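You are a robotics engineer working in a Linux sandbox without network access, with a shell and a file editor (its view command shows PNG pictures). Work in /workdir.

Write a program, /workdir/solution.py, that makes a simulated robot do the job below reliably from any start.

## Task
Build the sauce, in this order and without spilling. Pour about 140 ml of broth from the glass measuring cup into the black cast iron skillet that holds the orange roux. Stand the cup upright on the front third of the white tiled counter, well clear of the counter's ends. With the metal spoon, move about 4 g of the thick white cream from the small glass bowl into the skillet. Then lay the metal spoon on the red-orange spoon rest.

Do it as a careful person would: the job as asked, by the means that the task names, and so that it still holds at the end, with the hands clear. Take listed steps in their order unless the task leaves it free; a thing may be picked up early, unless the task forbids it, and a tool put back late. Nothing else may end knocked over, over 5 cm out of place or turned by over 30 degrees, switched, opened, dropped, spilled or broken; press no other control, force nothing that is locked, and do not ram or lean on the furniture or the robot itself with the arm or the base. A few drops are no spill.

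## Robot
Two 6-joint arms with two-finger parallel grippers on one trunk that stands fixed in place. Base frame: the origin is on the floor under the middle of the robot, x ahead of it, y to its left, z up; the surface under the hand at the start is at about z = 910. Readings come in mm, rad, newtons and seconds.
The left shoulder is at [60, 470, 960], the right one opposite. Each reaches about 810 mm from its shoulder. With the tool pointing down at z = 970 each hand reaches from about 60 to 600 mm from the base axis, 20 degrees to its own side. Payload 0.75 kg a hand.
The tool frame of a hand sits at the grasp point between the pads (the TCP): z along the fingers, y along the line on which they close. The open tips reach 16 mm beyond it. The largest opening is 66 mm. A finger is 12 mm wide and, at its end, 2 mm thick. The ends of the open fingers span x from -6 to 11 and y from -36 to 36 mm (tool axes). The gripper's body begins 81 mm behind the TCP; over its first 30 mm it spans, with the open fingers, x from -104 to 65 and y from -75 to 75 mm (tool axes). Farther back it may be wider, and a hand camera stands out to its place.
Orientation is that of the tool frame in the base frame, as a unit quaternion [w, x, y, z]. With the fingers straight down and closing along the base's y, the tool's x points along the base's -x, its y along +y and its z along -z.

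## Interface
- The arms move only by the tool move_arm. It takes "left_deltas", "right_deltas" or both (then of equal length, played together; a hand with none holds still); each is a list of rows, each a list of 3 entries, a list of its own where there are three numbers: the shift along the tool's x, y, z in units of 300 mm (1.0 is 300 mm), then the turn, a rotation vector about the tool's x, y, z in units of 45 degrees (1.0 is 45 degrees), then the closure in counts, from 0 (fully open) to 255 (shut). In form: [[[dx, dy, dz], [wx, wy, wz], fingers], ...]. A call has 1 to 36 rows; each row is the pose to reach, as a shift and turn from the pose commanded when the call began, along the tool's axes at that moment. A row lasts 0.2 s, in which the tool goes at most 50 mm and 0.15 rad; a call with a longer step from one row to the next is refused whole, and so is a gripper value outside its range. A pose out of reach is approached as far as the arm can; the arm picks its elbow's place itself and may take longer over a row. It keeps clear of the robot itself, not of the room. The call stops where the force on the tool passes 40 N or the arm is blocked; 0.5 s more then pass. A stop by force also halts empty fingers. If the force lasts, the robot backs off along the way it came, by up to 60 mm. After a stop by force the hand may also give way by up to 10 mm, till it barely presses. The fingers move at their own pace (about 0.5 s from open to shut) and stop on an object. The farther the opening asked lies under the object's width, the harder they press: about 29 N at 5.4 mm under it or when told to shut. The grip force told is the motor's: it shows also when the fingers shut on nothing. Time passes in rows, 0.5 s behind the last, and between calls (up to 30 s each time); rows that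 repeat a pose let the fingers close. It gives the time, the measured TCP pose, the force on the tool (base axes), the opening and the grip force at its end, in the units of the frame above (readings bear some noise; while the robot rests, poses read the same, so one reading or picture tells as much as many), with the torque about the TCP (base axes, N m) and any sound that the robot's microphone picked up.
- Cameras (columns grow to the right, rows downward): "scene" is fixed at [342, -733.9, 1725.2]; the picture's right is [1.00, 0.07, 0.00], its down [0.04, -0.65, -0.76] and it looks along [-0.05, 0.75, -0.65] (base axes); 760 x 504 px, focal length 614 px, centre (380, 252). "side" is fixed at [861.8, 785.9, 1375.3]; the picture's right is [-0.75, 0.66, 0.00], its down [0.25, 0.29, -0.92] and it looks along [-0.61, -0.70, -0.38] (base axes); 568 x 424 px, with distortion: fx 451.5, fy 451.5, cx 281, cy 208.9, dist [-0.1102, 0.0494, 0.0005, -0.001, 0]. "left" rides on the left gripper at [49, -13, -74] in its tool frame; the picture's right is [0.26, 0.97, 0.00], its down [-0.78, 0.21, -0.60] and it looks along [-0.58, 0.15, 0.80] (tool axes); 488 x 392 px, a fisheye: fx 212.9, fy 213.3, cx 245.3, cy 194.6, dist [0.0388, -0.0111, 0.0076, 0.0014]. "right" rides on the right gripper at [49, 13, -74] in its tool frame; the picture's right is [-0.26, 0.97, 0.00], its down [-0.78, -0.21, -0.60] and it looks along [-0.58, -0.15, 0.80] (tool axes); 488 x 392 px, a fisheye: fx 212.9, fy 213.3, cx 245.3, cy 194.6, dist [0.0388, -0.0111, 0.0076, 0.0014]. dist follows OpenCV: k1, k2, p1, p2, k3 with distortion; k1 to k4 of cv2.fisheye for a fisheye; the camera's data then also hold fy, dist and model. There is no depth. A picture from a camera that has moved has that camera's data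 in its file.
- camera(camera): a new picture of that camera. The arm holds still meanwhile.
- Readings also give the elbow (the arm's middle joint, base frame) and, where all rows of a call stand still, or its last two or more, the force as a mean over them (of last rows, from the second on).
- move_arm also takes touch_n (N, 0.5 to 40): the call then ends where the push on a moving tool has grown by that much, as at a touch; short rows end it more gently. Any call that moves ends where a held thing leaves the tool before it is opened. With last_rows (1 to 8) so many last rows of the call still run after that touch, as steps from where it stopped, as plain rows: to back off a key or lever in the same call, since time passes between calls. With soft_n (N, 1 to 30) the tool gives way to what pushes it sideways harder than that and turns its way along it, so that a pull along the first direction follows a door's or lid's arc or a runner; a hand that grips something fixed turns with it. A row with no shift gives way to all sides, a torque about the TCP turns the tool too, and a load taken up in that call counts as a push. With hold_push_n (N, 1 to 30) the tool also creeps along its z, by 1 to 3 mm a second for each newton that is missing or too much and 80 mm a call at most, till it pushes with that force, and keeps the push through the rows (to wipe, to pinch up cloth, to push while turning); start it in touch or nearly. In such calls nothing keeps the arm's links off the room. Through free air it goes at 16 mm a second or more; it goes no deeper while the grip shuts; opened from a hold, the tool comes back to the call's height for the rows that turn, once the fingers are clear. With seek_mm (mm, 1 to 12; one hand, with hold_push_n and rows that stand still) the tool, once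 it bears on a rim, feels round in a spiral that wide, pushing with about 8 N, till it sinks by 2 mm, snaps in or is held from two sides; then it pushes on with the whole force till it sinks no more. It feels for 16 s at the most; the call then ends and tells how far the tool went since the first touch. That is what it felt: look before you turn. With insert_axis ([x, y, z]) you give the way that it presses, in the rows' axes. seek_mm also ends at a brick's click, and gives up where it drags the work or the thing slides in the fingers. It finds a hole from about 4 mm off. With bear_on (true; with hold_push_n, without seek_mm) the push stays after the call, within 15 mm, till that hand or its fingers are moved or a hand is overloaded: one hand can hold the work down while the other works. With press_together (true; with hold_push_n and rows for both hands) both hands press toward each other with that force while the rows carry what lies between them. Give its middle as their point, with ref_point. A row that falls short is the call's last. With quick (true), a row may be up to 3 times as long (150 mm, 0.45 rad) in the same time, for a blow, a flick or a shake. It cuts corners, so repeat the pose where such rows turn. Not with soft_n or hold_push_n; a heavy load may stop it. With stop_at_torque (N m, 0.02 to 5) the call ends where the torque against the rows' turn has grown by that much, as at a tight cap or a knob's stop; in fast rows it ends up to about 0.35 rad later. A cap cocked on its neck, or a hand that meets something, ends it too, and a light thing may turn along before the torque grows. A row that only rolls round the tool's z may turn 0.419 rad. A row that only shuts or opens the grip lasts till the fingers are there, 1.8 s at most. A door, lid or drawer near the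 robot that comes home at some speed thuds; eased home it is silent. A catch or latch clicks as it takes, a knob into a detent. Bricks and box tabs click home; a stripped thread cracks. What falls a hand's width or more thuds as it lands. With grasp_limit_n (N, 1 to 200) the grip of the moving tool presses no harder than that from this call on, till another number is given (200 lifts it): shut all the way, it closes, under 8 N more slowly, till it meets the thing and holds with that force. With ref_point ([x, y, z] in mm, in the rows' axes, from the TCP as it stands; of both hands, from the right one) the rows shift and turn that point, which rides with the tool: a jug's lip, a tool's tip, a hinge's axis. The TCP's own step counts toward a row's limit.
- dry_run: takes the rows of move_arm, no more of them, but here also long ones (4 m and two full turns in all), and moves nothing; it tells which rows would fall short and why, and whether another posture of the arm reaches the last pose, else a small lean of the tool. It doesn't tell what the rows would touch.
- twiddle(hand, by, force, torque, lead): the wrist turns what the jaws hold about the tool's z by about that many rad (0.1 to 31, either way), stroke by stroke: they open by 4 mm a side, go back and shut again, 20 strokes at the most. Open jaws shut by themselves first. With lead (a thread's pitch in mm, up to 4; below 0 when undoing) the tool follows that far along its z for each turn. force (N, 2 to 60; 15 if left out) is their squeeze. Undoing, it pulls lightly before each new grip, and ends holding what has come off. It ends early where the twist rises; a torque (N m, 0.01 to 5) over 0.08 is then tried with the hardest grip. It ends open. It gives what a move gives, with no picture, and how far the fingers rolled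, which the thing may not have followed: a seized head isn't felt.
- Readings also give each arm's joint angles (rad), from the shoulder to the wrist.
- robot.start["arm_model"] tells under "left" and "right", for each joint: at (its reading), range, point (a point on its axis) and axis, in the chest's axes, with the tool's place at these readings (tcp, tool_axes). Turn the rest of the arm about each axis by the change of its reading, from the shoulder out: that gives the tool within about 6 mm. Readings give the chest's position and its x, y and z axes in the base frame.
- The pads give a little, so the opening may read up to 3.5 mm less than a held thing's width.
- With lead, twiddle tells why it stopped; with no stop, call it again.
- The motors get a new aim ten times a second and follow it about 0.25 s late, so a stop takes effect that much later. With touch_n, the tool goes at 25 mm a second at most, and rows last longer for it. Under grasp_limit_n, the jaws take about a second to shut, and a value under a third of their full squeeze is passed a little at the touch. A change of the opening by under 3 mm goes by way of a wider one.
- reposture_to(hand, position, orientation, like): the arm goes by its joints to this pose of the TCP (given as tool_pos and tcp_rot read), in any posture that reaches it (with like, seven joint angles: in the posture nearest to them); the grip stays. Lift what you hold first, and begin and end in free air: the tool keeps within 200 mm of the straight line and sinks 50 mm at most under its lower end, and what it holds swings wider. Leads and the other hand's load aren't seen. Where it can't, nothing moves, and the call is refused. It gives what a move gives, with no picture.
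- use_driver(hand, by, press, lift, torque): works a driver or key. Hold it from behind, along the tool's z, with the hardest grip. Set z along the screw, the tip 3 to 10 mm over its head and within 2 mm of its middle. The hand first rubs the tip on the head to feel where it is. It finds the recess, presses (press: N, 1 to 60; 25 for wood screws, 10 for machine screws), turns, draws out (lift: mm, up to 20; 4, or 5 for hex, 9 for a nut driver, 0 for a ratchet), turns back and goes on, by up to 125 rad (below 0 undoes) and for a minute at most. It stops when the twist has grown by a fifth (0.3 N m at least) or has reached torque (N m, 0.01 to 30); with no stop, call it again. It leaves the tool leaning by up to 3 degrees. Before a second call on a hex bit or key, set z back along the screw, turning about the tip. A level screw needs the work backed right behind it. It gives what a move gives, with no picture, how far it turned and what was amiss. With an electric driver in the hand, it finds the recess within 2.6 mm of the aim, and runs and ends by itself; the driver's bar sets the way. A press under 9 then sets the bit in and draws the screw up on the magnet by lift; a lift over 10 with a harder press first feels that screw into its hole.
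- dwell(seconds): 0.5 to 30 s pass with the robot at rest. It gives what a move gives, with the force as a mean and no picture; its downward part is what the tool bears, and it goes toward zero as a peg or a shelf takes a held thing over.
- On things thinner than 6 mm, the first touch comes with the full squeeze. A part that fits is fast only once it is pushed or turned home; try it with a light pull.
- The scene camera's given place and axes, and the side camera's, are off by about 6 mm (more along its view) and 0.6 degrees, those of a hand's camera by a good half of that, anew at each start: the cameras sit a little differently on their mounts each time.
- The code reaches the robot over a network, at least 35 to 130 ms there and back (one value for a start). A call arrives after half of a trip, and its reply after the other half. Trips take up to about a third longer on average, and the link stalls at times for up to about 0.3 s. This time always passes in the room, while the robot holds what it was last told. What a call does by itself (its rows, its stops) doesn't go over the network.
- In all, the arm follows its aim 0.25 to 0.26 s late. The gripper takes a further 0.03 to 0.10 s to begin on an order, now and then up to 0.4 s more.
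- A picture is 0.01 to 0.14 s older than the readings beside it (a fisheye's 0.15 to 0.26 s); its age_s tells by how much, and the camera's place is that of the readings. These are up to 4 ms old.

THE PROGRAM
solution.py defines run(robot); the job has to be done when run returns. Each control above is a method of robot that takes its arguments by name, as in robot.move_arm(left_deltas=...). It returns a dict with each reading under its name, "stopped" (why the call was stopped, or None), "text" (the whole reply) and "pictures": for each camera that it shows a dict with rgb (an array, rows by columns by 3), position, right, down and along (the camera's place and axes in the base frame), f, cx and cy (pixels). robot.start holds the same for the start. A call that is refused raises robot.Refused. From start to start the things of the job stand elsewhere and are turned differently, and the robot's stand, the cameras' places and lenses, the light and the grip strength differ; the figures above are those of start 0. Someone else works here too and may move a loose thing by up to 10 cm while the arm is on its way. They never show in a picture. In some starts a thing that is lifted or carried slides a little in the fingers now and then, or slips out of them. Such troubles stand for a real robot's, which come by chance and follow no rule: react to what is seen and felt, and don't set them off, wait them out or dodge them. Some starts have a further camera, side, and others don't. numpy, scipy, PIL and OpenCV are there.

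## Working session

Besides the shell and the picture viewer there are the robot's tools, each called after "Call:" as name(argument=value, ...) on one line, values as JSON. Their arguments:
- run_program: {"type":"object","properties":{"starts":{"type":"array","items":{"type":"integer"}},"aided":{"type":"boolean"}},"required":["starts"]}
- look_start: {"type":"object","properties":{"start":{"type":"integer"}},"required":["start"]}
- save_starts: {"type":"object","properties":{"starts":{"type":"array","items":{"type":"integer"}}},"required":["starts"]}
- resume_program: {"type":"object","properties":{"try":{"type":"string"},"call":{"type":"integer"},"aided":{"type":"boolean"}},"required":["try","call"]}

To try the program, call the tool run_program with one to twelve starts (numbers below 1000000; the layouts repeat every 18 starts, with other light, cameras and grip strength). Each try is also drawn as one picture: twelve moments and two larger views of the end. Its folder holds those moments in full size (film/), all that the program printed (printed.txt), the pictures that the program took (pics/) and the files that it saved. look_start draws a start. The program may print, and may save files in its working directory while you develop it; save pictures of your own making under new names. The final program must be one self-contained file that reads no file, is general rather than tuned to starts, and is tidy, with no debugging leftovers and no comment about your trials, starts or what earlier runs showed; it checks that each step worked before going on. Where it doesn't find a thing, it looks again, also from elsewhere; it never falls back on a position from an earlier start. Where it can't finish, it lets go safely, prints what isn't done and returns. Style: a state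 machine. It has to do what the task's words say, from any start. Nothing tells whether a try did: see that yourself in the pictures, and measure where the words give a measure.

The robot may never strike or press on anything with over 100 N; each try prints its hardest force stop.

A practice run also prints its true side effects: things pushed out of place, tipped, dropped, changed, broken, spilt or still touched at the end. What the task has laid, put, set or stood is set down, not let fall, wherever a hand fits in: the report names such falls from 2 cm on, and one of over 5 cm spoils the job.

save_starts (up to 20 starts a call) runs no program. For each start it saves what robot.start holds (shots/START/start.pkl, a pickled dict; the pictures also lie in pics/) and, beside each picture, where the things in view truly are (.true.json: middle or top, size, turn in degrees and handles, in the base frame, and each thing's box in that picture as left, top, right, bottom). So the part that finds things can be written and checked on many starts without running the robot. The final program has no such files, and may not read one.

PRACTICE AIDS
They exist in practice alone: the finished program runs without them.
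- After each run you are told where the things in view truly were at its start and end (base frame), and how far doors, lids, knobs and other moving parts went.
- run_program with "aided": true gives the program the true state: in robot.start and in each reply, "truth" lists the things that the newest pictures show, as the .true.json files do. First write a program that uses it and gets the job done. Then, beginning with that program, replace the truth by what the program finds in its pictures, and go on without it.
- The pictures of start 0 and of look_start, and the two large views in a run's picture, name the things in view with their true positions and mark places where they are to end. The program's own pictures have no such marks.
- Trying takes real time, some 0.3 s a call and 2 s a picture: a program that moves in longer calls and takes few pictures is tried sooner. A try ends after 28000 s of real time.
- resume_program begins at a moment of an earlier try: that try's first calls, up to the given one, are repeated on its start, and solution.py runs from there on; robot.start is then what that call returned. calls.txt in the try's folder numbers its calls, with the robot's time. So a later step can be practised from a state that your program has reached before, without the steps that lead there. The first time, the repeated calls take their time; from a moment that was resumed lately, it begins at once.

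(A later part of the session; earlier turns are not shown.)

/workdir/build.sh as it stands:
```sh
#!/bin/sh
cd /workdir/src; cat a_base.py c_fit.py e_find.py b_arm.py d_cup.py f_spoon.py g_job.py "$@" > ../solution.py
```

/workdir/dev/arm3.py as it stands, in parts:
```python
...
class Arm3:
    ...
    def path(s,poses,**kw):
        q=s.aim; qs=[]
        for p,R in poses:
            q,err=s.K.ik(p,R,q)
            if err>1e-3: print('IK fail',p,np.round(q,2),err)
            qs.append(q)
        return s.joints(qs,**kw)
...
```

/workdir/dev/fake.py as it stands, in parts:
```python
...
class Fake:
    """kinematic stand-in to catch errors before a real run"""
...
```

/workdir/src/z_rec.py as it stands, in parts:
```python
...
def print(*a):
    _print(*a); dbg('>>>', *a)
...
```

```bash
cd /workdir; cat src/c_fit.py src/e_find.py
```

```text
# ---------------------------------------------------------------- fitting outlines

def brightness(view):
    return view.rgb.max(-1) / 255


def warmth(view):
    """Near 1 for broth, roux and the spoon rest; near 0 for white, grey and black."""
    red, blue = view.rgb[..., 0], view.rgb[..., 2]
    return (red - blue) / (red + 40)


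def glow(view):
    """High for what is both bright and orange."""
    return (view.rgb[..., 0] - view.rgb[..., 2]) / 255


def yellowness(view):
    """Near 1 for broth and roux, near 0 for the spoon rest and for white."""
    green, blue = view.rgb[..., 1], view.rgb[..., 2]
    return np.clip((green - blue) / (green + 40) - 0.2, 0, 1) * 1.6


def redness(view):
    """Near 1 for the spoon rest, near 0 for broth and for white."""
    red, green = view.rgb[..., 0], view.rgb[..., 1]
    return np.clip((red - green) / (red + 40) - 0.15, 0, 1) * 2


def circle(radius, z, count=72, span=(0, 360)):
    """Points of a level circle, anticlockwise from above."""
    angles = np.radians(np.linspace(*span, count))
    return np.column_stack([radius * np.cos(angles), radius * np.sin(angles), np.full(count, float(z))])


def polyline(corners, spacing):
    corners = np.asarray(corners, float)
    way = np.r_[0, np.cumsum(np.linalg.norm(np.diff(corners, axis=0), axis=1))]
    at = np.linspace(0, way[-1], int(way[-1] / spacing) + 2)
    return np.column_stack([np.interp(at, way, corners[:, k]) for k in range(3)])


def mirrored(profile, spacing):
    """The outline, anticlockwise from above, given by rows of x, half width and height."""
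    half = np.array(profile, float)
    return polyline(np.vstack([half * [1, -1, 1], half[::-1]]), spacing)


def edge_field(image, seen, sign, contrast):
    """The slope of an image as a complex number of size up to 1, with its angle doubled if it has no sign."""
    slope = (cv2.Sobel(image, -1, 1, 0) + 1j * cv2.Sobel(image, -1, 0, 1)) * seen / (4 * contrast)
    slope = slope / np.sqrt(np.abs(slope) ** 2 + 1)
    slope = slope * sign if sign else slope ** 2
    return [cv2.GaussianBlur(part, (0, 0), 0.7) for part in (slope.real, slope.imag)]


class Edge:
    """A curve that should lie on an edge of an image.

    curve(values) gives its points, anticlockwise as the camera sees them. Outwards the image
    rises (sign 1), falls (-1) or does either (0). shown(values) tells which points nothing hides.
    """

    def __init__(self, view, image, curve, sign, contrast, shown=None):
        self.view, self.curve, self.sign, self.contrast, self.shown = view, curve, sign, contrast, shown
        self.image = cv2.GaussianBlur(np.asarray(image, np.float32), (0, 0), 0.7)
        self.clear = view.clear.astype(np.float32)

    def pixels(self, values):
        pixels = self.view.project(self.curve(values))
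        return (pixels[1:] + pixels[:-1]) / 2

    def normals(self, values):
        return unit(np.diff(self.view.project(self.curve(values)), axis=0))[:, ::-1] * [-1, 1]

    def unhidden(self, values):
        shown = np.ones(len(self.curve(values)), bool) if self.shown is None else self.shown(values)
        return shown[1:] & shown[:-1]

    def agreement(self, values, changes):
        """How much edge runs along the curve, for each of many small changes of the values."""
        pixels, normals = self.pixels(values), self.normals(values) @ [1, 1j]
        slope = np.array([self.pixels(values + step) - pixels for step in np.eye(len(values)) * 1e-3]) / 1e-3
        trials = pixels + np.tensordot(changes, slope, 1)
        normals = normals ** (1 if self.sign else 2) * self.unhidden(values)
        real, imaginary = edge_field(self.image, self.clear, self.sign, self.contrast)
        return sample(real, trials) @ normals.real + sample(imaginary, trials) @ normals.imag

    def search(self, values, reach):
        """For each point: its outward normal, the edge's pixel, whether it is in view, and its weight."""
        offsets = np.arange(-reach - 1.5, reach + 1.6, 0.5)
        middles, normals = self.pixels(values), self.normals(values)
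        lines = middles[:, None] + normals[:, None] * offsets[:, None]
        clear, profile = sample(self.clear, lines) > 0.5, sample(self.image, lines)
        visible = clear[:, np.abs(offsets) <= 3].all(1) & self.unhidden(values)
        rise = (profile[:, 4:] - profile[:, :-4]) * clear[:, 2:-2]
        rise, offsets = np.abs(rise) if self.sign == 0 else self.sign * rise, offsets[2:-2]
        before, at, after = rise[:, :-2], rise[:, 1:-1], rise[:, 2:]
        merit = (at >= before) * (at > after) * np.sqrt(np.maximum(at, 0)) / (1 + (offsets[1:-1] / reach) ** 2)
        pick = np.arange(len(merit)), merit.argmax(1)
        finer = (after - before)[pick] / (4 * np.maximum((2 * at - before - after)[pick], 1e-6))
        found = middles + normals * (offsets[1:-1][pick[1]] + np.clip(finer, -0.25, 0.25))[:, None]
        weight = np.clip(at[pick] / self.contrast - 0.5, 0, 1) * (merit[pick] > 0) * visible
        return normals, found, visible, weight


class Fit:
    """Moves a model's values, which are expected within their spread, until its curves lie on their edges.

    support tells for each edge what share of its points in view found it, and seen what share is in view.
    """

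    def __init__(self, edges, expected, spread, tries=5, reaches=(4, 3, 2, 2)):
        self.edges, self.expected, self.spread = edges, np.array(expected, float), np.array(spread, float)
        draws = np.random.default_rng(0).normal(size=(6000, len(spread)))
        merits = sum(edge.agreement(self.expected, draws * self.spread) for edge in edges)
        starts = self.expected + self.spread * draws[np.argsort(-merits)[:tries]]
        self.values = max((self.descend(start, reaches) for start in [self.expected, *starts]), key=self.merit)
        tallies = [self.tally(edge, self.values) for edge in edges]
        self.support = [float(hits.sum() / max(visible.sum(), 1)) for hits, visible in tallies]
        self.seen = [float(visible.mean()) for _, visible in tallies]

    @staticmethod
    def tally(edge, values):
        normals, found, visible, weight = edge.search(values, 2)
        return weight * np.exp(-((edge.pixels(values) - found) * normals).sum(1) ** 4 / 2), visible

    def merit(self, values):
        hits = sum(self.tally(edge, values)[0].sum() for edge in self.edges)
        return hits - 0.5 * (((values - self.expected) / self.spread) ** 2).sum()

    def descend(self, values, reaches):
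        for reach in reaches:
            searches = [edge.search(values, reach) for edge in self.edges]
            normals, found, _, weights = (np.concatenate(part) for part in zip(*searches))

            def misses(at):
                return ((np.concatenate([edge.pixels(at) for edge in self.edges]) - found) * normals).sum(1)

            miss = misses(values)
            slope = np.column_stack([misses(values + 0.01 * step) - miss for step in np.diag(self.spread)]) / 0.01
            shift = np.zeros(len(values))
            for width in (1.0, 0.6, 0.4, 0.3):
                weight = weights / (1 + ((miss + slope @ shift) / (width * reach)) ** 2) ** 2 / (0.5 * reach) ** 2
                shift = -np.linalg.solve((slope.T * weight) @ slope + np.eye(len(values)),
                                         slope.T @ (weight * miss) + (values - self.expected) / self.spread)
            values = values + shift * self.spread
        return values


# ---------------------------------------------------------------- finding things on the counter

SURE = 0.5
CUP_SETBACK = 132.0


class Outline(NamedTuple):
    """A closed curve of a thing, and how it shows: see Edge."""
    points: np.ndarray
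    image: Callable
    sign: int
    contrast: float


class Sighting(NamedTuple):
    sureness: float
    pose: Pose


def standing(place, yaw=0.0):
    return Pose([place[0], place[1], COUNTER_Z], attitude(yaw))


def top_view(view, image, xs, ys, height):
    """An image as it lies on a level plane, with rows along y, and where the camera sees that plane well."""
    x, y = np.meshgrid(xs, ys)
    points = np.dstack([x, y, np.full(x.shape, COUNTER_Z + height)])
    pixels, rays = view.project(points), unit(view.pose.pos - points)
    return sample(image, pixels), (sample(view.clear, pixels) > 0.99) & (rays[..., 2] > 0.55)


class Shape:
    """A thing that stands on the counter, known by its outlines."""

    CELL = 2.0

    def __init__(self, name, outlines, turns=False):
        self.name, self.outlines, self.turns = name, outlines, turns
        self.radius = max(np.linalg.norm(outline.points[:, :2], axis=1).max() for outline in outlines)

    def edges(self, view, pose_of):
        return [Edge(view, outline.image(view), lambda values, points=outline.points: pose_of(values)(points),
                     outline.sign, outline.contrast) for outline in self.outlines]

    def match(self, view, middle, reach, yaws):
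        """The pose near a point at which the outlines run along the most edges."""
        rim = int(self.radius / self.CELL) + 2
        cells = np.arange(-int(reach / self.CELL) - rim, int(reach / self.CELL) + rim + 1) * self.CELL
        layers = []
        for outline in self.outlines:
            image = cv2.GaussianBlur(outline.image(view), (0, 0), 0.7)
            flat, seen = top_view(view, image, middle[0] + cells, middle[1] + cells, outline.points[:, 2].mean())
            seen = cv2.erode(seen.astype(np.float32), np.ones((3, 3)))
            layers.append(edge_field(flat, seen, outline.sign, outline.contrast) + [seen])
        best = -1.0, None
        for yaw in yaws:
            along = shown = 0
            for outline, layer in zip(self.outlines, layers):
                points = outline.points[:, :2] @ [1, 1j] * np.exp(1j * np.radians(yaw)) / self.CELL
                normals = np.exp(1j * np.angle(-1j * np.diff(points)) * (1 if outline.sign else 2))
                spots = np.round((points[1:] + points[:-1]) / 2) + rim * (1 + 1j)
                kernels = np.zeros((2 * rim + 1, 2 * rim + 1, 3), np.float32)
                np.add.at(kernels, (spots.imag.astype(int), spots.real.astype(int)),
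                          np.column_stack([normals.real, normals.imag, np.abs(normals)]) / len(spots))
                sums = [cv2.matchTemplate(layer[k], kernels[..., k], cv2.TM_CCORR) for k in range(3)]
                along, shown = along + sums[0] + sums[1], shown + sums[2]
            scores = along / (0.6 * shown + 0.4 * len(layers))
            row, column = np.unravel_index(scores.argmax(), scores.shape)
            if scores[row, column] > best[0]:
                best = scores[row, column], standing(middle[:2] + cells[[rim + column, rim + row]], yaw)
        return best[1]

    def fit(self, view, guess, enough=0.6):
        """How sure it is that the thing stands near a guess, if that much of it is in view, and its pose."""
        def pose_of(values):
            return Pose(guess.pos + values[:3], attitude(guess.yaw + values[3]))

        fit = Fit(self.edges(view, pose_of), np.zeros(4), [2.5, 2.5, 2, 1.5 if self.turns else 0.01])
        sureness = np.prod(fit.support) ** (1 / len(fit.support)) * min(1, np.mean(fit.seen) / enough)
        return Sighting(float(sureness), pose_of(fit.values))

    def sight(self, view, guess=None, enough=0.6):
        """The thing as one view shows it: near the guess if it is still there, else anywhere."""
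        near = Sighting(0.0, None) if guess is None else self.fit(view, guess, enough)
        if near.sureness > 0.7:
            return near
        found = self.fit(view, self.match(view, view.pose.pos, 260, range(0, 360, 4) if self.turns else [0]))
        return found if found.sureness >= 1.2 * near.sureness else near


def bare_counter(views, xs, ys):
    """Where any of the views shows plain white counter, with rows along y."""
    bare = np.zeros((len(ys), len(xs)), bool)
    for view in views:
        light, seen = top_view(view, cv2.medianBlur(brightness(view), 5), xs, ys, 0)
        if seen.any():
            warm = top_view(view, cv2.medianBlur(warmth(view), 5), xs, ys, 0)[0]
            bare |= seen & (light > 0.6 * np.percentile(light[seen], 85)) & (warm < 0.3)
    return bare


def place_for_cup(views, cup, pan):
    """The free spot nearest to the cup that is in the counter's front third and far from its ends."""
    cell = 4.0
    xs, ys = np.arange(100, 600, cell), cup.pos[1] + np.arange(-400, 400, cell)
    x, y = np.meshgrid(xs, ys)
    bare = bare_counter(views, xs, ys) | (np.hypot(x - cup.pos[0], y - cup.pos[1]) < 85)
    share = bare.mean(0)
    edge = int(np.argmax(share[4:] - share[:-4])) + 2
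    middle = min(edge + int(CUP_SETBACK / cell), len(xs) - 1)
    room = cv2.distanceTransform(bare.astype(np.uint8), cv2.DIST_L2, 5)[:, middle] * cell
    run = np.r_[ys[bare[:, edge + 5:middle].mean(1) > 0.7], pan.pos[1]]
    fits = (room > 70) & (ys > run.min() + 170) & (ys < run.max() - 170)
    if not fits.any():
        raise Trouble("no free spot is seen on the front of the counter")
    return np.array([xs[middle], min(ys[fits], key=lambda at: abs(at - cup.pos[1])), COUNTER_Z])
```

```bash
cd /workdir; cat src/d_cup.py src/f_spoon.py src/z_rec.py; cat dev/fake2.py; cat dev/v.py
```

```text
# ---------------------------------------------------------------- the skillet, the cup and its broth
# The cup's frame stands on the middle of its foot, with x toward the spout. The fingers pinch the
# handle's bar, and the cup's wall leans on their tips.

PAN = Shape("skillet", [Outline(circle(105.5, 16), glow, -1, 0.08), Outline(circle(127, 51), brightness, 1, 0.08)])
PAN_RIM = Shape("skillet", PAN.outlines[1:])

CUP_RIM = (47.8, 96.8)
CUP_BEAD = (46.5, 92.5, 2.3)
CUP_LIP = np.array([56.0, 0.0, 96.0])
CUP_BAR = np.array([-66.0, 0.0, 65.0])
CUP_TAPER = 0.108
CUP_BODY = np.vstack([circle(52, 97, 24), circle(40, 0, 24), CUP_LIP])
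CUP_SPOUT = [(41.4, 23.9, 96.8), (46.5, 17, 96.8), (53, 9.3, 96.5), (57, 4, 96), (58, 0, 96)]
CUP_HANDLE = [(-52, 6, 82), (-69, 6, 76), (-72, 3, 72), (-72, 0, 72)]
CUP_GRASP = Pose.placing(FINGERTIP, [-45.8, 0, 34], tool_axes(0, 57, 180))
CUP_FROM_ABOVE = Shape("measuring cup", [
    Outline(circle(*CUP_RIM, 60, (30, 330)), brightness, 1, 0.08),
    Outline(mirrored(CUP_SPOUT, 3), brightness, 1, 0.08),
    Outline(mirrored(CUP_HANDLE, 3)[::-1], brightness, 1, 0.05)], turns=True)


def cup_radius(level):
    return 33.5 + CUP_TAPER * level


def cup_volume(level):
    return np.pi * (cup_radius(level) ** 3 - cup_radius(8) ** 3) / (3000 * CUP_TAPER)


def cup_level(volume):
    return ((volume * 3000 * CUP_TAPER / np.pi + cup_radius(8) ** 3) ** (1 / 3) - cup_radius(0)) / CUP_TAPER


def held_volume(tilt):
    """What the cup can hold when it is tipped toward its spout."""
    slope = np.tan(np.radians(tilt))
    swell = (1 - (CUP_TAPER * slope) ** 2) ** -0.5
    level = CUP_LIP[2] - CUP_LIP[0] * slope
    return cup_volume(level + cup_radius(level) * (swell - 1) / CUP_TAPER)


def tilt_holding(volume):
    tilts = np.linspace(65, 0, 131)
    return float(np.interp(volume, held_volume(tilts), tilts))


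def cup_shape(level):
    return Shape("measuring cup", [Outline(circle(cup_radius(level), level), yellowness, -1, 0.15),
                                   Outline(circle(*CUP_RIM), brightness, 1, 0.08)])


def broth_edge(view, state):
    """The edge of the broth, as far as it is seen through the cup's mouth.

    state(values) gives the cup's pose, the level, and the two slopes of the sloshing surface.
    """
    def ring(values):
        cup, level, slosh = state(values)
        spokes, up = circle(1, 0, 90), np.r_[slosh, 1] @ cup.rot
        drop = spokes @ up / up[2]
        radius = cup_radius(level) / (1 + CUP_TAPER * drop)
        return cup(spokes * radius[:, None] + np.outer(level - radius * drop, UP))

    def shown(values):
        back = state(values)[0].inverse()
        points, eye = back(ring(values)), back(view.pose.pos)
        mouth = points + (eye - points) * ((CUP_RIM[1] - points[:, 2]) / (eye[2] - points[:, 2]))[:, None]
        return np.linalg.norm(mouth[:, :2], axis=1) < 43

    return Edge(view, warmth(view), ring, -1, 0.1, shown)


def bead_edge(view, state):
    """The inner outline of the rim's near side, which is dark against the broth."""
    middle = circle(*CUP_BEAD[:2], 50, (115, 245))
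    along = np.cross(UP, middle)

    def outline(values):
        cup = state(values)[0]
        return cup(middle + CUP_BEAD[2] * unit(np.cross(cup.inverse()(view.pose.pos) - middle, along)))

    return Edge(view, brightness(view), outline, -1, 0.1)


def measure_standing_cup(view, guess, level):
    """The cup's pose and the broth's level, from a view straight above it."""
    def state(values):
        return guess.shifted(values[:3]), values[3], [0, 0]

    rim = Edge(view, brightness(view), lambda values: state(values)[0](circle(*CUP_RIM)), 1, 0.08)
    fit = Fit([rim, broth_edge(view, state)], [0, 0, 0, level], [3, 3, 2, 8])
    if min(fit.support) < SURE or min(fit.seen) < 0.6:
        raise Trouble("the cup does not stand under the camera")
    middle = state(fit.values)[0].pos
    sighting = CUP_FROM_ABOVE.fit(view, CUP_FROM_ABOVE.match(view, middle, 0, range(0, 360, 3)))
    if sighting.sureness < 0.3:
        raise Trouble("the cup's spout and handle are not seen")
    return Pose(middle, sighting.pose.rot), float(fit.values[3])


def measure_held_cup(view, hold, level, level_spread, spread):
    """The cup's pose in the hand and the broth's level, and how well the view bears them out."""
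    def held(values):
        return hold @ Pose.about(CUP_BAR, attitude(*values[3:6]), values[:3])

    def state(values):
        return view.tool @ held(values), values[6], values[7:]

    fit = Fit([broth_edge(view, state), bead_edge(view, state)], [0, 0, 0, 0, 0, 0, level, 0, 0],
              [*spread, level_spread, 0.02, 0.02])
    return held(fit.values), float(fit.values[6]), float(np.sqrt(np.prod(fit.support)))


# ---------------------------------------------------------------- the spoon, its rest and the cream
# The spoon's frame lies on the counter under its middle, with x toward the tip; the rest's x points to its head.

SPOON_HANDLE = [(30, 2.9, 16), (16, 2.6, 17.5), (0, 2.8, 15.5), (-40, 4.4, 10), (-70, 5.3, 5.5), (-88, 5.2, 3),
                (-93, 4, 2), (-94.5, 0, 2)]
SPOON_HEAD = [(x, half, 14.5) for x, half in [
    (33.5, 0), (35.4, 6.9), (40.2, 12.9), (46, 16.4), (53, 18.9), (60, 19.8), (68, 19.2), (76, 17.1), (84, 13.5),
    (90, 9.3), (93.5, 4.7), (94.5, 0)]]
REST_RIM = [(x, half, 12) for x, half in [
    (-115, 0), (-113, 9), (-107, 17), (-98, 21.5), (-90, 22), (-40, 23), (-15, 24), (0, 27), (15, 33), (30, 40.5),
    (45, 46), (65, 49), (82, 46.5), (97, 38), (108, 25), (114, 10), (115, 0)]]
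SPOON_TIP = np.array([94.5, 0.0, 14.5])
SPOON_DISH = np.array([62.0, 0.0, 4.0])
SPOON_PINCH = np.array([6.0, 0.0, 16.0])
SPOON_GRASP = Pose.placing(FINGERTIP, [6, 0, 7.5], tool_axes(180, 115))
CREAM_Z = 29.7

SPOON = Shape("spoon", [Outline(mirrored(SPOON_HANDLE, 5), brightness, 0, 0.06),
                        Outline(mirrored(SPOON_HEAD, 3), brightness, 0, 0.06)], turns=True)
REST = Shape("spoon rest", [Outline(mirrored(REST_RIM, 6), redness, -1, 0.15)], turns=True)
BOWL = Shape("bowl of cream", [Outline(circle(46.8, CREAM_Z), brightness, -1, 0.02),
                               Outline(circle(56.8, 43.2), brightness, 1, 0.03)])


def measure_held_spoon(view, hold, spread):
    """The spoon's pose in the hand, and how well the view bears it out."""
    def held(values):
        return hold @ Pose.about(SPOON_PINCH, attitude(*values[3:]), values[:3])

    curves = [mirrored(SPOON_HEAD, 2), polyline(SPOON_HANDLE[:2], 2), polyline(SPOON_HANDLE[:2], 2) * [1, -1, 1]]
    edges = [Edge(view, brightness(view), lambda values, curve=curve: (view.tool @ held(values))(curve), 0, 0.05)
             for curve in curves]
    fit = Fit(edges, np.zeros(6), spread)
    return held(fit.values), fit.support[0] * min(1, fit.seen[0] / 0.5)


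def cream_on_spoon(view, hold):
    """The mass of the drop of cream in the spoon's head, from the size of its outline."""
    spoon = view.tool @ hold

    def outline(values):
        x, y, width, stretch = values
        return spoon(circle(width, 0, 48) * [stretch, 1, 1] + [x, y, 11])

    edge = Edge(view, brightness(view), outline, -1, 0.06)
    fits = [Fit([edge], [66, 0, width, 1.15], [4, 1.5, 1.5, 0.12], tries=2) for width in (7, 9.5, 12, 14.5)]
    fit = max(fits, key=lambda each: each.support[0])
    if fit.support[0] < 0.6:
        return 0.0
    return 3.0 * (fit.values[2] / 11.0) ** 4.5


# ================================================================ development wrapper
import pickle as _pickle, time as _time, traceback as _tb, inspect as _inspect
np.set_printoptions(suppress=True, linewidth=220, precision=2)
LOG = []
JOBS = []
_NAMES = ('measuring cup', 'spoon', 'prep bowl', 'spoon rest', 'cast iron skillet', 'front counter')
TRUTH = {}
_OUT = []
_print = print
def dbg(*a):
    if not _OUT: _OUT.append(open('debug.txt', 'w'))
    _print(*[round(float(x), 2) if isinstance(x, (float, np.floating)) else x for x in a], file=_OUT[0], flush=True)
def print(*a):
    _print(*a); dbg('>>>', *a)
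def _tag():
    f = _inspect.currentframe(); out = []
    while f:
        if isinstance(f.f_locals.get('self'), Job) and f.f_code.co_name not in ('run', '<lambda>'): out.append(f.f_code.co_name)
        f = f.f_back
    return '.'.join(out[::-1])
def _state():
    j = JOBS[0]; o = {}
    for k, v in j.__dict__.items():
        if isinstance(v, Pose): o[k] = (v.pos.copy(), v.rot.copy())
        elif isinstance(v, (float, np.floating, np.ndarray)): o[k] = v
    return o


class Recorder:
    def __init__(s, robot):
        s._r = robot; s.start = robot.start; s.Refused = robot.Refused; s.n = 0; s.note(robot.start)

    def note(s, r):
        for t in r.get('truth') or []:
            if t['name'] in _NAMES: TRUTH[t['name']] = t

    def __getattr__(s, name):
        def call(**kw):
            t = _time.time(); r = getattr(s._r, name)(**kw); s.n += 1; s.note(r)
            LOG.append(dict(kind=name, n=s.n, kw=kw, wall=_time.time() - t, tag=_tag(), r=dict(r)))
            if name != 'camera':
                extra = [l for l in r['text'].split('\n') if not l.startswith(('time', 'left_', 'right_', 'chest', 'left joints', 'right joints'))]
                if extra: dbg('   #', s.n, extra)
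            return r
        return call


_look, _follow, _grip, _init = Arm.look, Arm.follow, Arm.set_grip, Job.__init__
def _short(n):
    t = TRUTH.get(n)
    return t and (t['centre'], t['yaw'], t['tilt'], t['foot_top_z'][0])
def look(s, *a, **k):
    v = _look(s, *a, **k)
    LOG[-1].update(side=s.side, pos=v.pose.pos, rot=v.pose.rot, reading=s.reading(), offsets=s.offsets.copy(), mount=(s.mount.pos.copy(), s.mount.rot.copy()), truth=dict(TRUTH), width=s.width(), job=_state())
    dbg(f"   [pic {sum(e['kind']=='camera' for e in LOG)-1} call {LOG[-1]['n']} {s.side} {LOG[-1]['tag']}]", _short('spoon' if s.side == 'left' else 'measuring cup'))
    return v
def show(s):
    p, g = s.pose(), s.goal(); r = s.reply; e = LOG[-1]
    e.update(side=s.side, pos=p.pos, rot=p.rot, truth=dict(TRUTH))
    dbg(f"   #{e['n']} t={r['time']} w{e['wall']:.0f} {s.side[0]} {e['tag']} aim {np.round(g.pos,1)} err {np.round(p.pos-g.pos,1)} rot {np.round(np.degrees(turn_vector(p.rot@g.rot.T)),1)} F {r[s.side+'_force']} w {s.width()} q {np.round(s.aim,2)}", _short('spoon' if s.side == 'left' else 'measuring cup'))
def follow(s, *a, **k):
    _follow(s, *a, **k); show(s)
def set_grip(s, *a, **k):
    _grip(s, *a, **k); show(s)
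def init(s, robot):
    _init(s, robot); JOBS[:] = [s]
Arm.look, Arm.follow, Arm.set_grip, Job.__init__ = look, follow, set_grip, init
_run = run
def run(robot):
    t = _time.time()
    try:
        _run(Recorder(robot))
    except Exception:
        print(_tb.format_exc()[-900:])
    finally:
        _pickle.dump(LOG, open('log.pkl', 'wb')); _pickle.dump(dict(robot.start), open('start.pkl', 'wb'))
        _pickle.dump({a.side: (a.offsets, a.mount.pos, a.mount.rot) for a in (JOBS[0].left, JOBS[0].right)}, open('cal.pkl', 'wb'))
        print('wall', round(_time.time() - t), 'began', _time.strftime('%H:%M:%S', _time.gmtime(t)))
import sys,os; sys.path.insert(0,'/workdir'); sys.path.insert(0,'/workdir/dev')
from fake import Fake,np
os.chdir('/tmp'); import solution as C
def go(n):
    R=Fake(n); T={t['name']:t for t in R.start['truth']}; R.r['text']='time'
    def tp(n):
        t=T[n]; c=np.array(t['centre'][:2]); y=t['yaw']
        if n=='measuring cup': y+=180; c=c+8*C.heading(y)[:2]
        if n=='cast iron skillet': c=c-66*C.heading(y)[:2]
        if n=='spoon rest': y+=90
        return C.standing(c,y)
    N={'skillet':'cast iron skillet','bowl of cream':'prep bowl'}; W={k:tp(k) for k in('measuring cup','cast iron skillet','spoon','spoon rest','prep bowl')}; S={'level':73.2}
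    def sight(s,v,g=None,e=0):
        k=N.get(s.name,s.name); j=C.JOBS[0]
        if k=='spoon' and len(j.undone)==1: return C.Sighting(1,j.spoon)
        if k=='measuring cup' and j.first_level and j.level<70: return C.Sighting(1,j.cup)
        return C.Sighting(1,W[k])
    C.Shape.sight=C.Shape.fit=sight; C.Arm.calibrate=lambda s,v:None
    C.place_for_cup=lambda v,c,p:c.pos-[20,0,0]; C.measure_standing_cup=lambda v,g,l:(g,73.2 if l==70 else l)
    C.measure_held_cup=lambda v,h,l,ls,sp:(h,l,1); C.measure_held_spoon=lambda v,h,sp:(h,1)
    C.cream_on_spoon=lambda v,h:4. if 'scoop' in C.LOG[-1]['tag'] else 0.
    C.Arm.width=lambda s:5.
    C.LOG.clear(); C._run(C.Recorder(R)); j=C.JOBS[0]
    Q={h:np.array([e['r'][h+'_joint angles'] for e in C.LOG if e['kind']=='move_arm']) for h in('left','right')}
    print(n,'time',R.r['time'],'calls',len(C.LOG),'pics',sum(e['kind']=='camera' for e in C.LOG),'min q4',Q['left'][:,3].min().round(2),Q['right'][:,3].min().round(2),'max',Q['left'][:,3].max().round(2),Q['right'][:,3].max().round(2))
for n in (map(int,sys.argv[1:]) if sys.argv[1:] else range(18)): go(n)
import sys,glob,re,pickle,numpy as np,cv2,types
from PIL import Image
np.set_printoptions(suppress=True,linewidth=220,precision=2)
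def core(parts='a_base c_fit e_find b_arm d_cup f_spoon g_job'):
    m=types.ModuleType('core'); exec(compile(''.join(open(f'/workdir/src/{p}.py').read() for p in parts.split()),'core','exec'),m.__dict__); return m
def runs(spec):
    out=[]
    for s in spec.split(','):
        n,_,st=s.partition(':'); out+=sorted(glob.glob(f'/workdir/runs/{int(n):03d}_start{st or "*"}'),key=lambda d:int(d.split('start')[-1]))
    return out
def load(d): return pickle.load(open(d+'/log.pkl','rb'))
def pics(d,rx='.'):
    P=[e for e in load(d) if e['kind']=='camera']
    for i,e in enumerate(P): e['i']=i; e['pic']=e['r']['pictures'][e['kw']['camera']]; e['run']=d.split('/')[-1]
    return [e for e in P if re.search(rx,e['kw']['camera'][0]+':'+e['tag'])]
def label(im,t,c=(0,255,0)):
    im=np.ascontiguousarray(np.clip(im,0,255).astype(np.uint8))
    if im.ndim==2: im=np.dstack([im]*3)
    cv2.putText(im,t,(3,13),0,.45,c); return im
def tile(ims,cols,out='/workdir/dev/m1.png'):
    h=max(i.shape[0] for i in ims); w=max(i.shape[1] for i in ims)
    W=np.zeros((h*((len(ims)+cols-1)//cols),w*cols,3),np.uint8)
    for k,i in enumerate(ims): W[(k//cols)*h:(k//cols)*h+i.shape[0],(k%cols)*w:(k%cols)*w+i.shape[1]]=i
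    Image.fromarray(W).save(out)
if __name__=='__main__':
    ims=[]; sc=float(sys.argv[4])
    for d in runs(sys.argv[1]):
        for e in pics(d,sys.argv[2]):
            im=e['pic']['rgb']
            if len(sys.argv)>5: x0,y0,x1,y1=map(int,sys.argv[5:9]); im=im[y0:y1,x0:x1]
            ims.append(label(cv2.resize(im,None,fx=sc,fy=sc,interpolation=cv2.INTER_CUBIC if sc>1 else cv2.INTER_AREA),f"{e['run'].split('start')[-1]}/{e['i']} {e['tag']}"))
    tile(ims,int(sys.argv[3]))
def draw(edges,values,scale=2,box=None,t=''):
    v=edges[0].view; im=cv2.resize(np.clip(v.rgb,0,255).astype(np.uint8),None,fx=scale,fy=scale,interpolation=cv2.INTER_CUBIC)
    for e in edges:
        n,f,vis,w=e.search(values,2); p=e.pixels(values); near=np.abs(((p-f)*n).sum(1))<1.2
        for a,vi,ww,ne in zip(p,vis,w,near):
            if np.abs(a).max()<2000: cv2.circle(im,tuple(np.round(((a+.5)*scale-.5)*16).astype(int)),16,(0,200,0) if vi and ww>.5 and ne else (0,0,255) if vi else (255,0,255),-1,cv2.LINE_AA,4)
    if box is not None:
        x0,y0,x1,y1=[int(b*scale) for b in box]; im=im[max(y0,0):y1,max(x0,0):x1]
    return label(im,t,(0,160,0))
class _R: pass
def views(C,d,rx='.'):
    """calibrated views of a logged run"""
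    import os
    L=load(d); P=pics(d); s=int(d.split('start')[-1])
    r=_R(); r.start=pickle.load(open(d+'/start.pkl','rb')) if os.path.exists(d+'/start.pkl') else pickle.load(open(f'/workdir/shots/{s}/start.pkl','rb'))
    arms={h:C.Arm(r,h) for h in('left','right')}; out=[]
    def mk(e):
        a=arms[e['side']]; a.reply={e['side']+'_width':e['width']}; v=C.View(e['pic'],e['reading']); a.place(v); v.e=e; v.name=f"{s}/{e['i']} {e['tag']}"; v.arm=a; v.truth=e['truth']; return v
    f=d+'/cal.pkl'
    if os.path.exists(f):
        for h,(o,p,R) in pickle.load(open(f,'rb')).items(): arms[h].offsets=o; arms[h].mount=C.Pose(p,R)
    else:
        for h,a in arms.items():
            S=[mk(e) for e in P if e['side']==h and (e['tag'].lower()=='survey' or ('023_' in d and e['i'] in(10,11,18,19,23,26,28)))]
            if S:
                fm=C.fit_mount; C.fit_mount=lambda V,m:fm([v for v in V if v.e['tag'].lower()=='survey'],m); pl=a.place
                def place(v): a.reply={h+'_width':v.e['width']}; pl(v)
                a.place=place; a.calibrate(S); C.fit_mount=fm; a.place=pl
        pickle.dump({h:(a.offsets,a.mount.pos,a.mount.rot) for h,a in arms.items()},open(f,'wb'))
    return [mk(e) for e in P if re.search(rx,e['side'][0]+':'+e['tag'])]
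```

```bash
cd /workdir; ./build.sh z_rec.py; cd dev; python fake2.py 2; grep -v pic /tmp/debug.txt | cut -c1-200 | sed -n 1,24p; python fake2.py 16;  grep -v pic /tmp/debug.txt | cut -c1-200 | grep -B3 -A1 '>>> drop' | head -20; python - <<'E'
import sys; sys.path.insert(0,'/workdir/dev')
from t7 import truth
E
```

```text
pour: the right arm cannot reach [ 267.  -35. 1087.]
pour: the right arm cannot reach [ 267.  -34. 1088.]
find_cup: the right arm cannot reach [ 380. -100. 1170.]
pour: the right arm cannot reach [ 267.  -34. 1088.]
pour: the right arm cannot reach [ 267.  -34. 1088.]
Not done: the broth is not poured; the cup is not stood at the front of the counter; the cream is not in the skillet; the spoon is not on its rest.
2 time 297.4 calls 195 pics 70 min q4 1.62 0.45 max 1.64 2.21
   #1 t=1.8 w0 l find_cup.survey.park aim [ 280.   470.1 1160. ] err [-1.7  0.9  0.1] rot [ 0.  -0.4 -0. ] F [-1.2, -0.1, -0.7] w 5.0 q [ 0.   -0.4   1.63 -0.    1.91 -0.  ] ([340.0, 390.0, 919.0], -9
   #2 t=3.2 w0 r find_cup.survey aim [ 370. -420. 1150.] err [ 3.1  1.9 -0.8] rot [-0.  -0.1  0.5] F [0.6, -0.4, -0.1] w 5.0 q [ 0.16 -0.16  1.44  0.    1.78 -0.02] ([370.0, -160.0, 959.0], -135.0, 0,
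   #4 t=5.2 w0 r find_cup.survey aim [ 350. -260. 1150.] err [-2.1 -4.8  2.2] rot [ 0.5 -0.5 -0.5] F [0.6, -0.4, -0.1] w 5.0 q [ 1.02 -0.18  1.67 -0.77  1.49  0.5 ] ([370.0, -160.0, 959.0], -135.0, 0,
   #6 t=7.0 w0 r find_cup.survey aim [ 350. -140. 1150.] err [ 2.8 -0.1 -3.4] rot [-0.3  0.8 -0.3] F [0.6, -0.4, -0.1] w 5.0 q [ 0.87  0.29  0.87 -0.04  1.88  0.68] ([370.0, -160.0, 959.0], -135.0, 0,
   #8 t=9.0 w0 r find_cup.survey aim [ 350. -130. 1150.] err [-1.6 -1.2  2.4] rot [ 0.3 -0.4 -0.2] F [0.6, -0.4, -0.1] w 5.0 q [0.59 0.07 1.36 0.67 1.41 0.93] ([370.0, -160.0, 959.0], -135.0, 0, 910.0
   #10 t=11.8 w0 r find_cup.survey aim [ 400. -290. 1150.] err [ 0.4 -0.7 -0.1] rot [-0.4 -0.2  0. ] F [0.6, -0.4, -0.1] w 5.0 q [ 0.46 -0.4   1.89  0.06  0.82  2.71] ([370.0, -160.0, 959.0], -135.0, 
   #12 t=14.0 w0 r find_cup.survey aim [ 360. -330. 1150.] err [ 1.6  1.  -1.4] rot [-0.2  0.5  0.5] F [0.6, -0.4, -0.1] w 5.0 q [ 0.44 -0.05  1.33  0.    1.87  1.83] ([370.0, -160.0, 959.0], -135.0, 
   #14 t=16.0 w0 r check_cup aim [ 354.  -170.1 1079.6] err [-3.   2.6 -1.9] rot [0.2 0.4 0. ] F [0.6, -0.4, -0.1] w 5.0 q [0.74 0.01 1.53 0.12 1.31 2.73] ([370.0, -160.0, 959.0], -135.0, 0, 910.0)
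   #16 t=22.2 w0 r take_cup aim [ 293.2 -232.1 1138.4] err [-0.6 -1.8  3.3] rot [ 0.1 -0.7  0.2] F [0.6, -0.4, -0.1] w 5.0 q [ 0.83 -0.43  1.84 -0.07  1.16 -3.02] ([370.0, -160.0, 959.0], -135.0, 0, 9
   #17 t=24.0 w0 r take_cup aim [ 293.2 -232.1 1038.4] err [ 0.5  0.4 -2.5] rot [-0.2  0.4 -0.3] F [0.6, -0.4, -0.1] w 5.0 q [ 0.83 -0.43  2.17 -0.09  0.83 -2.98] ([370.0, -160.0, 959.0], -135.0, 0, 9
   #19 t=25.4 w0 r take_cup aim [ 313.7 -214.3  996.5] err [ 1.5 -1.4  0.1] rot [ 0.   0.  -0.3] F [0.6, -0.4, -0.1] w 5.0 q [ 0.82 -0.3   2.21 -0.09  0.66 -2.98] ([370.0, -160.0, 959.0], -135.0, 0, 9
   #21 t=27.6 w0 r take_cup aim [ 336.4 -194.3  954.5] err [1.4 1.2 2.5] rot [ 0.3 -0.2 -0. ] F [0.6, -0.4, -0.1] w 5.0 q [ 0.81 -0.14  2.2  -0.11  0.5  -2.97] ([370.0, -160.0, 959.0], -135.0, 0, 910.
   #22 t=29.2 w0 r take_cup aim [ 336.4 -194.3  954.5] err [1.4 1.2 2.5] rot [ 0.3 -0.2 -0. ] F [0.6, -0.4, -0.1] w 5.0 q [ 0.81 -0.14  2.2  -0.11  0.5  -2.97] ([370.0, -160.0, 959.0], -135.0, 0, 910.
   #24 t=31.0 w0 r take_cup.carry_cup aim [ 338.  -192.8  982.4] err [0.4 0.8 4.7] rot [ 0.4 -0.3  0.1] F [0.6, -0.4, -0.1] w 5.0 q [ 0.81 -0.17  2.14 -0.09  0.6  -2.99] ([370.0, -160.0, 959.0], -135.
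   #26 t=32.8 w0 r take_cup.carry_cup aim [ 338.  -192.9 1037.4] err [-0.1  0.1  0.7] rot [ 0.1 -0.   0. ] F [0.6, -0.4, -0.1] w 5.0 q [ 0.81 -0.23  2.   -0.07  0.79 -3.01] ([370.0, -160.0, 959.0], -1
   #27 t=35.8 w0 r pour aim [ 270.8  -31.3 1034.5] err [-1.1  1.1 -2.4] rot [-0.3  0.   0.1] F [0.6, -0.4, -0.1] w 5.0 q [ 1.23  0.11  1.62 -0.34  0.92 -2.49] ([370.0, -160.0, 959.0], -135.0, 0, 910.0
pan 1 [0. 0. 0.]
   #29 t=38.4 w0 r pour.tip_cup aim [ 263.5  -38.7 1062.7] err [ 0.9 -0.5 -0.1] rot [ 0.   0.1 -0. ] F [0.6, -0.4, -0.1] w 5.0 q [ 1.18  0.26  1.24 -0.13  1.42 -2.68] ([370.0, -160.0, 959.0], -135.0, 
   #31 t=45.2 w0 r pour.tip_cup aim [ 266.4  -35.7 1085.8] err [-0.  -0.   0.1] rot [ 0. -0. -0.] F [0.6, -0.4, -0.1] w 5.0 q [ 1.13  0.68  0.45  0.    2.14 -2.75] ([370.0, -160.0, 959.0], -135.0, 0, 
tilted 39.96 39.96 50.56 50.56
   #33 t=50.2 w0 r pour.tip_cup aim [ 270.8  -31.3 1034.5] err [-1.4 -0.1  1.1] rot [ 0.2 -0.1  0.1] F [0.6, -0.4, -0.1] w 5.0 q [ 1.23  0.11  1.62 -0.34  0.92 -2.49] ([370.0, -160.0, 959.0], -135.0, 
upright 50.56 114.88 0.0
   #35 t=54.2 w0 r pour.tip_cup aim [ 265.   -37.2 1082.4] err [ 1.  -0.  -1.1] rot [-0.1  0.2  0. ] F [0.6, -0.4, -0.1] w 5.0 q [ 1.14  0.55  0.69 -0.02  1.96 -2.75] ([370.0, -160.0, 959.0], -135.0, 
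>>> pour: the right arm cannot reach [ 267.  -35. 1087.]
140 ml of broth are poured, and the cup stands upright.
drop_cream: the left arm cannot reach [ 333.  -64. 1034.]
drop_cream: the left arm cannot reach [ 333.  -64. 1034.]
find_spoon: the left arm cannot reach [ 380.  100. 1170.]
drop_cream: the left arm cannot reach [ 333.  -64. 1034.]
drop_cream: the left arm cannot reach [ 333.  -64. 1034.]
Not done: the cream is not in the skillet; the spoon is not on its rest.
16 time 330.6 calls 237 pics 78 min q4 0.86 0.85 max 2.0 2.45
   #86 t=122.0 w0 l drop_cream aim [ 336.2  -59.5 1031.2] err [-0.2 -0.4 -0.6] rot [ 0.1  0.1 -0.1] F [-0.5, 0.3, -1.2] w 5.0 q [ 1.18  0.52  1.03 -0.31  1.1  -2.55] ([364.0, 165.0, 919.0], -7.0, 0, 9
spoon 1 5.0 [94.5  0.  14.5] 0.0
load 0.0
>>> drop_cream: the left arm cannot reach [ 333.  -64. 1034.]
   #88 t=124.8 w0 l let_go.put_spoon_back.move_left aim [ 358.4  165.7 1059.7] err [-0.1  1.   0.1] rot [-0.   0.   0.2] F [-0.5, 0.3, -1.2] w 5.0 q [ 0.94  0.02  1.62 -0.34  1.22 -2.25] ([364.0, 165.
--
   #131 t=184.4 w0 l drop_cream aim [ 336.2  -59.5 1031.2] err [-0.1 -0.2 -0.4] rot [ 0.  0. -0.] F [-0.5, 0.3, -1.2] w 5.0 q [ 1.18  0.52  1.03 -0.31  1.1  -2.55] ([364.0, 165.0, 919.0], -7.0, 0, 910
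spoon 1 5.0 [94.5  0.  14.5] 0.0
load 0.0
>>> drop_cream: the left arm cannot reach [ 333.  -64. 1034.]
   #133 t=187.2 w0 l let_go.put_spoon_back.move_left aim [ 358.4  165.7 1059.7] err [-0.   0.6  0.1] rot [-0.  -0.   0.1] F [-0.5, 0.3, -1.2] w 5.0 q [ 0.94  0.02  1.62 -0.34  1.22 -2.25] ([364.0, 165
--
   #183 t=254.6 w0 l drop_cream aim [ 336.2  -59.5 1031.2] err [-0.1 -0.1 -0.3] rot [ 0.  0. -0.] F [-0.5, 0.3, -1.2] w 5.0 q [ 1.18  0.52  1.03 -0.31  1.1  -2.55] ([364.0, 165.0, 919.0], -7.0, 0, 910
spoon 1 5.0 [94.5  0.  14.5] 0.0
load 0.0
>>> drop_cream: the left arm cannot reach [ 333.  -64. 1034.]
   #185 t=257.4 w0 l let_go.put_spoon_back.move_left aim [ 358.4  165.7 1059.7] err [-0.   0.4  0.1] rot [-0.  -0.   0.1] F [-0.5, 0.3, -1.2] w 5.0 q [ 0.94  0.02  1.62 -0.34  1.22 -2.25] ([364.0, 165
--
   #228 t=317.0 w0 l drop_cream aim [ 336.2  -59.5 1031.2] err [-0.  -0.1 -0.2] rot [ 0.  0. -0.] F [-0.5, 0.3, -1.2] w 5.0 q [ 1.18  0.52  1.03 -0.31  1.1  -2.55] ([364.0, 165.0, 919.0], -7.0, 0, 910
spoon 1 5.0 [94.5  0.  14.5] 0.0
```

```bash
cd /workdir; cat dev/fake.py; python - <<'E'
import sys; sys.path.insert(0,'/workdir/dev')
from fake import Fake,np
for n in range(18):
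    R=Fake(n); T={t['name']:t for t in R.start['truth']}
    print(n,[ (k[:7],T[k]['centre'][:2],T[k]['yaw']) for k in('measuring cup','cast iron skillet','spoon','spoon rest','prep bowl')])
E
```

```text
from lib import *
class Fake:
    """kinematic stand-in to catch errors before a real run"""
    class Refused(Exception): pass
    def __init__(s,n=7):
        s.n=n
        s.start=pickle.load(open(f'/workdir/shots/{n}/start.pkl','rb')); import glob
        T={}
        for f in glob.glob(f'/workdir/shots/{n}/pics/*.true.json'):
            for t in json.load(open(f))['things']: T[t['name']]=t
        s.start['truth']=list(T.values()); s.r=dict(s.start); s.K={h:Kin(s.start,h) for h in('left','right')}; s.r['stopped']=None; s.r['text']='time'; s.r['time']=0
    def move_arm(s,quick=False,**kw):
        s.r=dict(s.r)
        for h in s.K:
            rows=kw.get(h+'_deltas')
            if not rows: continue
            assert len(rows)<=36
            p0,R0=np.array(s.r[h+'_tool_pos']),quat_R(s.r[h+'_tcp_rot']); q=joints(s.r,h); pp,RR=p0,R0
            for d,w,g in rows:
                p,R=p0+R0@np.array(d)*300,R0@rv(np.array(w)*np.pi/4); k=3 if quick else 1
                assert np.linalg.norm(p-pp)<50*k and np.linalg.norm(logR(R.T@RR))<.15*k,(p-pp,logR(R.T@RR))
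                pp,RR=p,R; q,e=s.K[h].ik(p,R,q)
                if e>2e-3: print('FAKE unreachable',p,np.round(q,2))
            s.r[h+'_tool_pos']=p.tolist(); s.r[h+'_tcp_rot']=R_quat(R); s.r[h+'_joint angles']=np.insert(q,2,0).tolist(); n=len(rows)
        s.r['time']=round(s.r['time']+.2*n+.6,1); return s.r
    def dwell(s,seconds): s.r['time']+=seconds; return s.r
    def camera(s,camera): return {'pictures':s.start['pictures'],'truth':s.start['truth']}
if __name__=='__main__':
    import sys; sys.path.insert(0,'/workdir'); os.chdir('/tmp'); import solution; solution.run(Fake(int(sys.argv[1])))
0 [('measuri', [370.0, -210.0], -135.0), ('cast ir', [315.0, -35.0], -135.0), ('spoon', [343.0, 369.0], 171.0), ('spoon r', [360.0, 485.0], -90.0), ('prep bo', [380.0, 210.0], -90.0)]
1 [('measuri', [370.0, -210.0], -135.0), ('cast ir', [315.0, -35.0], -135.0), ('spoon', [368.0, 381.0], -3.0), ('spoon r', [373.0, 498.0], 90.0), ('prep bo', [380.0, 210.0], -90.0)]
2 [('measuri', [370.0, -160.0], -135.0), ('cast ir', [315.0, 15.0], -135.0), ('spoon', [340.0, 390.0], -90.0), ('spoon r', [423.0, 471.0], -1.0), ('prep bo', [380.0, 260.0], -90.0)]
3 [('measuri', [420.0, -260.0], -135.0), ('cast ir', [365.0, -85.0], -135.0), ('spoon', [447.0, 331.0], -166.0), ('spoon r', [410.0, 435.0], -90.0), ('prep bo', [430.0, 160.0], -90.0)]
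4 [('measuri', [370.0, -210.0], -135.0), ('cast ir', [315.0, -35.0], -135.0), ('spoon', [297.0, 334.0], 4.0), ('spoon r', [385.0, 520.0], 137.0), ('prep bo', [380.0, 210.0], -90.0)]
5 [('measuri', [370.0, -310.0], -135.0), ('cast ir', [315.0, -135.0], -135.0), ('spoon', [346.0, 224.0], 4.0), ('spoon r', [308.0, 370.0], 82.0), ('prep bo', [380.0, 110.0], -90.0)]
6 [('measuri', [370.0, -260.0], -135.0), ('cast ir', [315.0, -85.0], -135.0), ('spoon', [395.0, 320.0], -15.0), ('spoon r', [360.0, 435.0], -90.0), ('prep bo', [380.0, 160.0], -90.0)]
7 [('measuri', [370.0, -210.0], -135.0), ('cast ir', [315.0, -35.0], -135.0), ('spoon', [365.0, 367.0], 167.0), ('spoon r', [360.0, 485.0], -90.0), ('prep bo', [380.0, 210.0], -90.0)]
8 [('measuri', [370.0, -210.0], -135.0), ('cast ir', [315.0, -35.0], -135.0), ('spoon', [255.0, 311.0], 84.0), ('spoon r', [342.0, 500.0], -89.0), ('prep bo', [399.0, 310.0], -18.0)]
9 [('measuri', [370.0, -160.0], -135.0), ('cast ir', [315.0, 15.0], -135.0), ('spoon', [319.0, 386.0], -162.0), ('spoon r', [370.0, 557.0], 128.0), ('prep bo', [380.0, 260.0], -90.0)]
10 [('measuri', [420.0, -260.0], -135.0), ('cast ir', [365.0, -85.0], -135.0), ('spoon', [370.0, 313.0], 169.0), ('spoon r', [398.0, 423.0], 87.0), ('prep bo', [430.0, 160.0], -90.0)]
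11 [('measuri', [370.0, -160.0], -135.0), ('cast ir', [315.0, 15.0], -135.0), ('spoon', [404.0, 408.0], 155.0), ('spoon r', [360.0, 535.0], -90.0), ('prep bo', [380.0, 260.0], -90.0)]
12 [('measuri', [420.0, -160.0], -135.0), ('cast ir', [365.0, 15.0], -135.0), ('spoon', [386.0, 420.0], 165.0), ('spoon r', [410.0, 535.0], -90.0), ('prep bo', [430.0, 260.0], -90.0)]
13 [('measuri', [420.0, -210.0], -135.0), ('cast ir', [365.0, -35.0], -135.0), ('spoon', [425.0, 351.0], 147.0), ('spoon r', [410.0, 485.0], -90.0), ('prep bo', [430.0, 210.0], -90.0)]
14 [('measuri', [420.0, -210.0], -135.0), ('cast ir', [365.0, -35.0], -135.0), ('spoon', [443.0, 355.0], -23.0), ('spoon r', [410.0, 485.0], -90.0), ('prep bo', [430.0, 210.0], -90.0)]
15 [('measuri', [370.0, -210.0], -135.0), ('cast ir', [315.0, -35.0], -135.0), ('spoon', [375.0, 319.0], 6.0), ('spoon r', [378.0, 474.0], 90.0), ('prep bo', [380.0, 210.0], -90.0)]
16 [('measuri', [420.0, -360.0], -135.0), ('cast ir', [365.0, -185.0], -135.0), ('spoon', [364.0, 165.0], -7.0), ('spoon r', [410.0, 335.0], -90.0), ('prep bo', [430.0, 60.0], -90.0)]
17 [('measuri', [370.0, -310.0], -135.0), ('cast ir', [315.0, -135.0], -135.0), ('spoon', [314.0, 255.0], -176.0), ('spoon r', [315.0, 360.0], -99.0), ('prep bo', [380.0, 110.0], -90.0)]
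```

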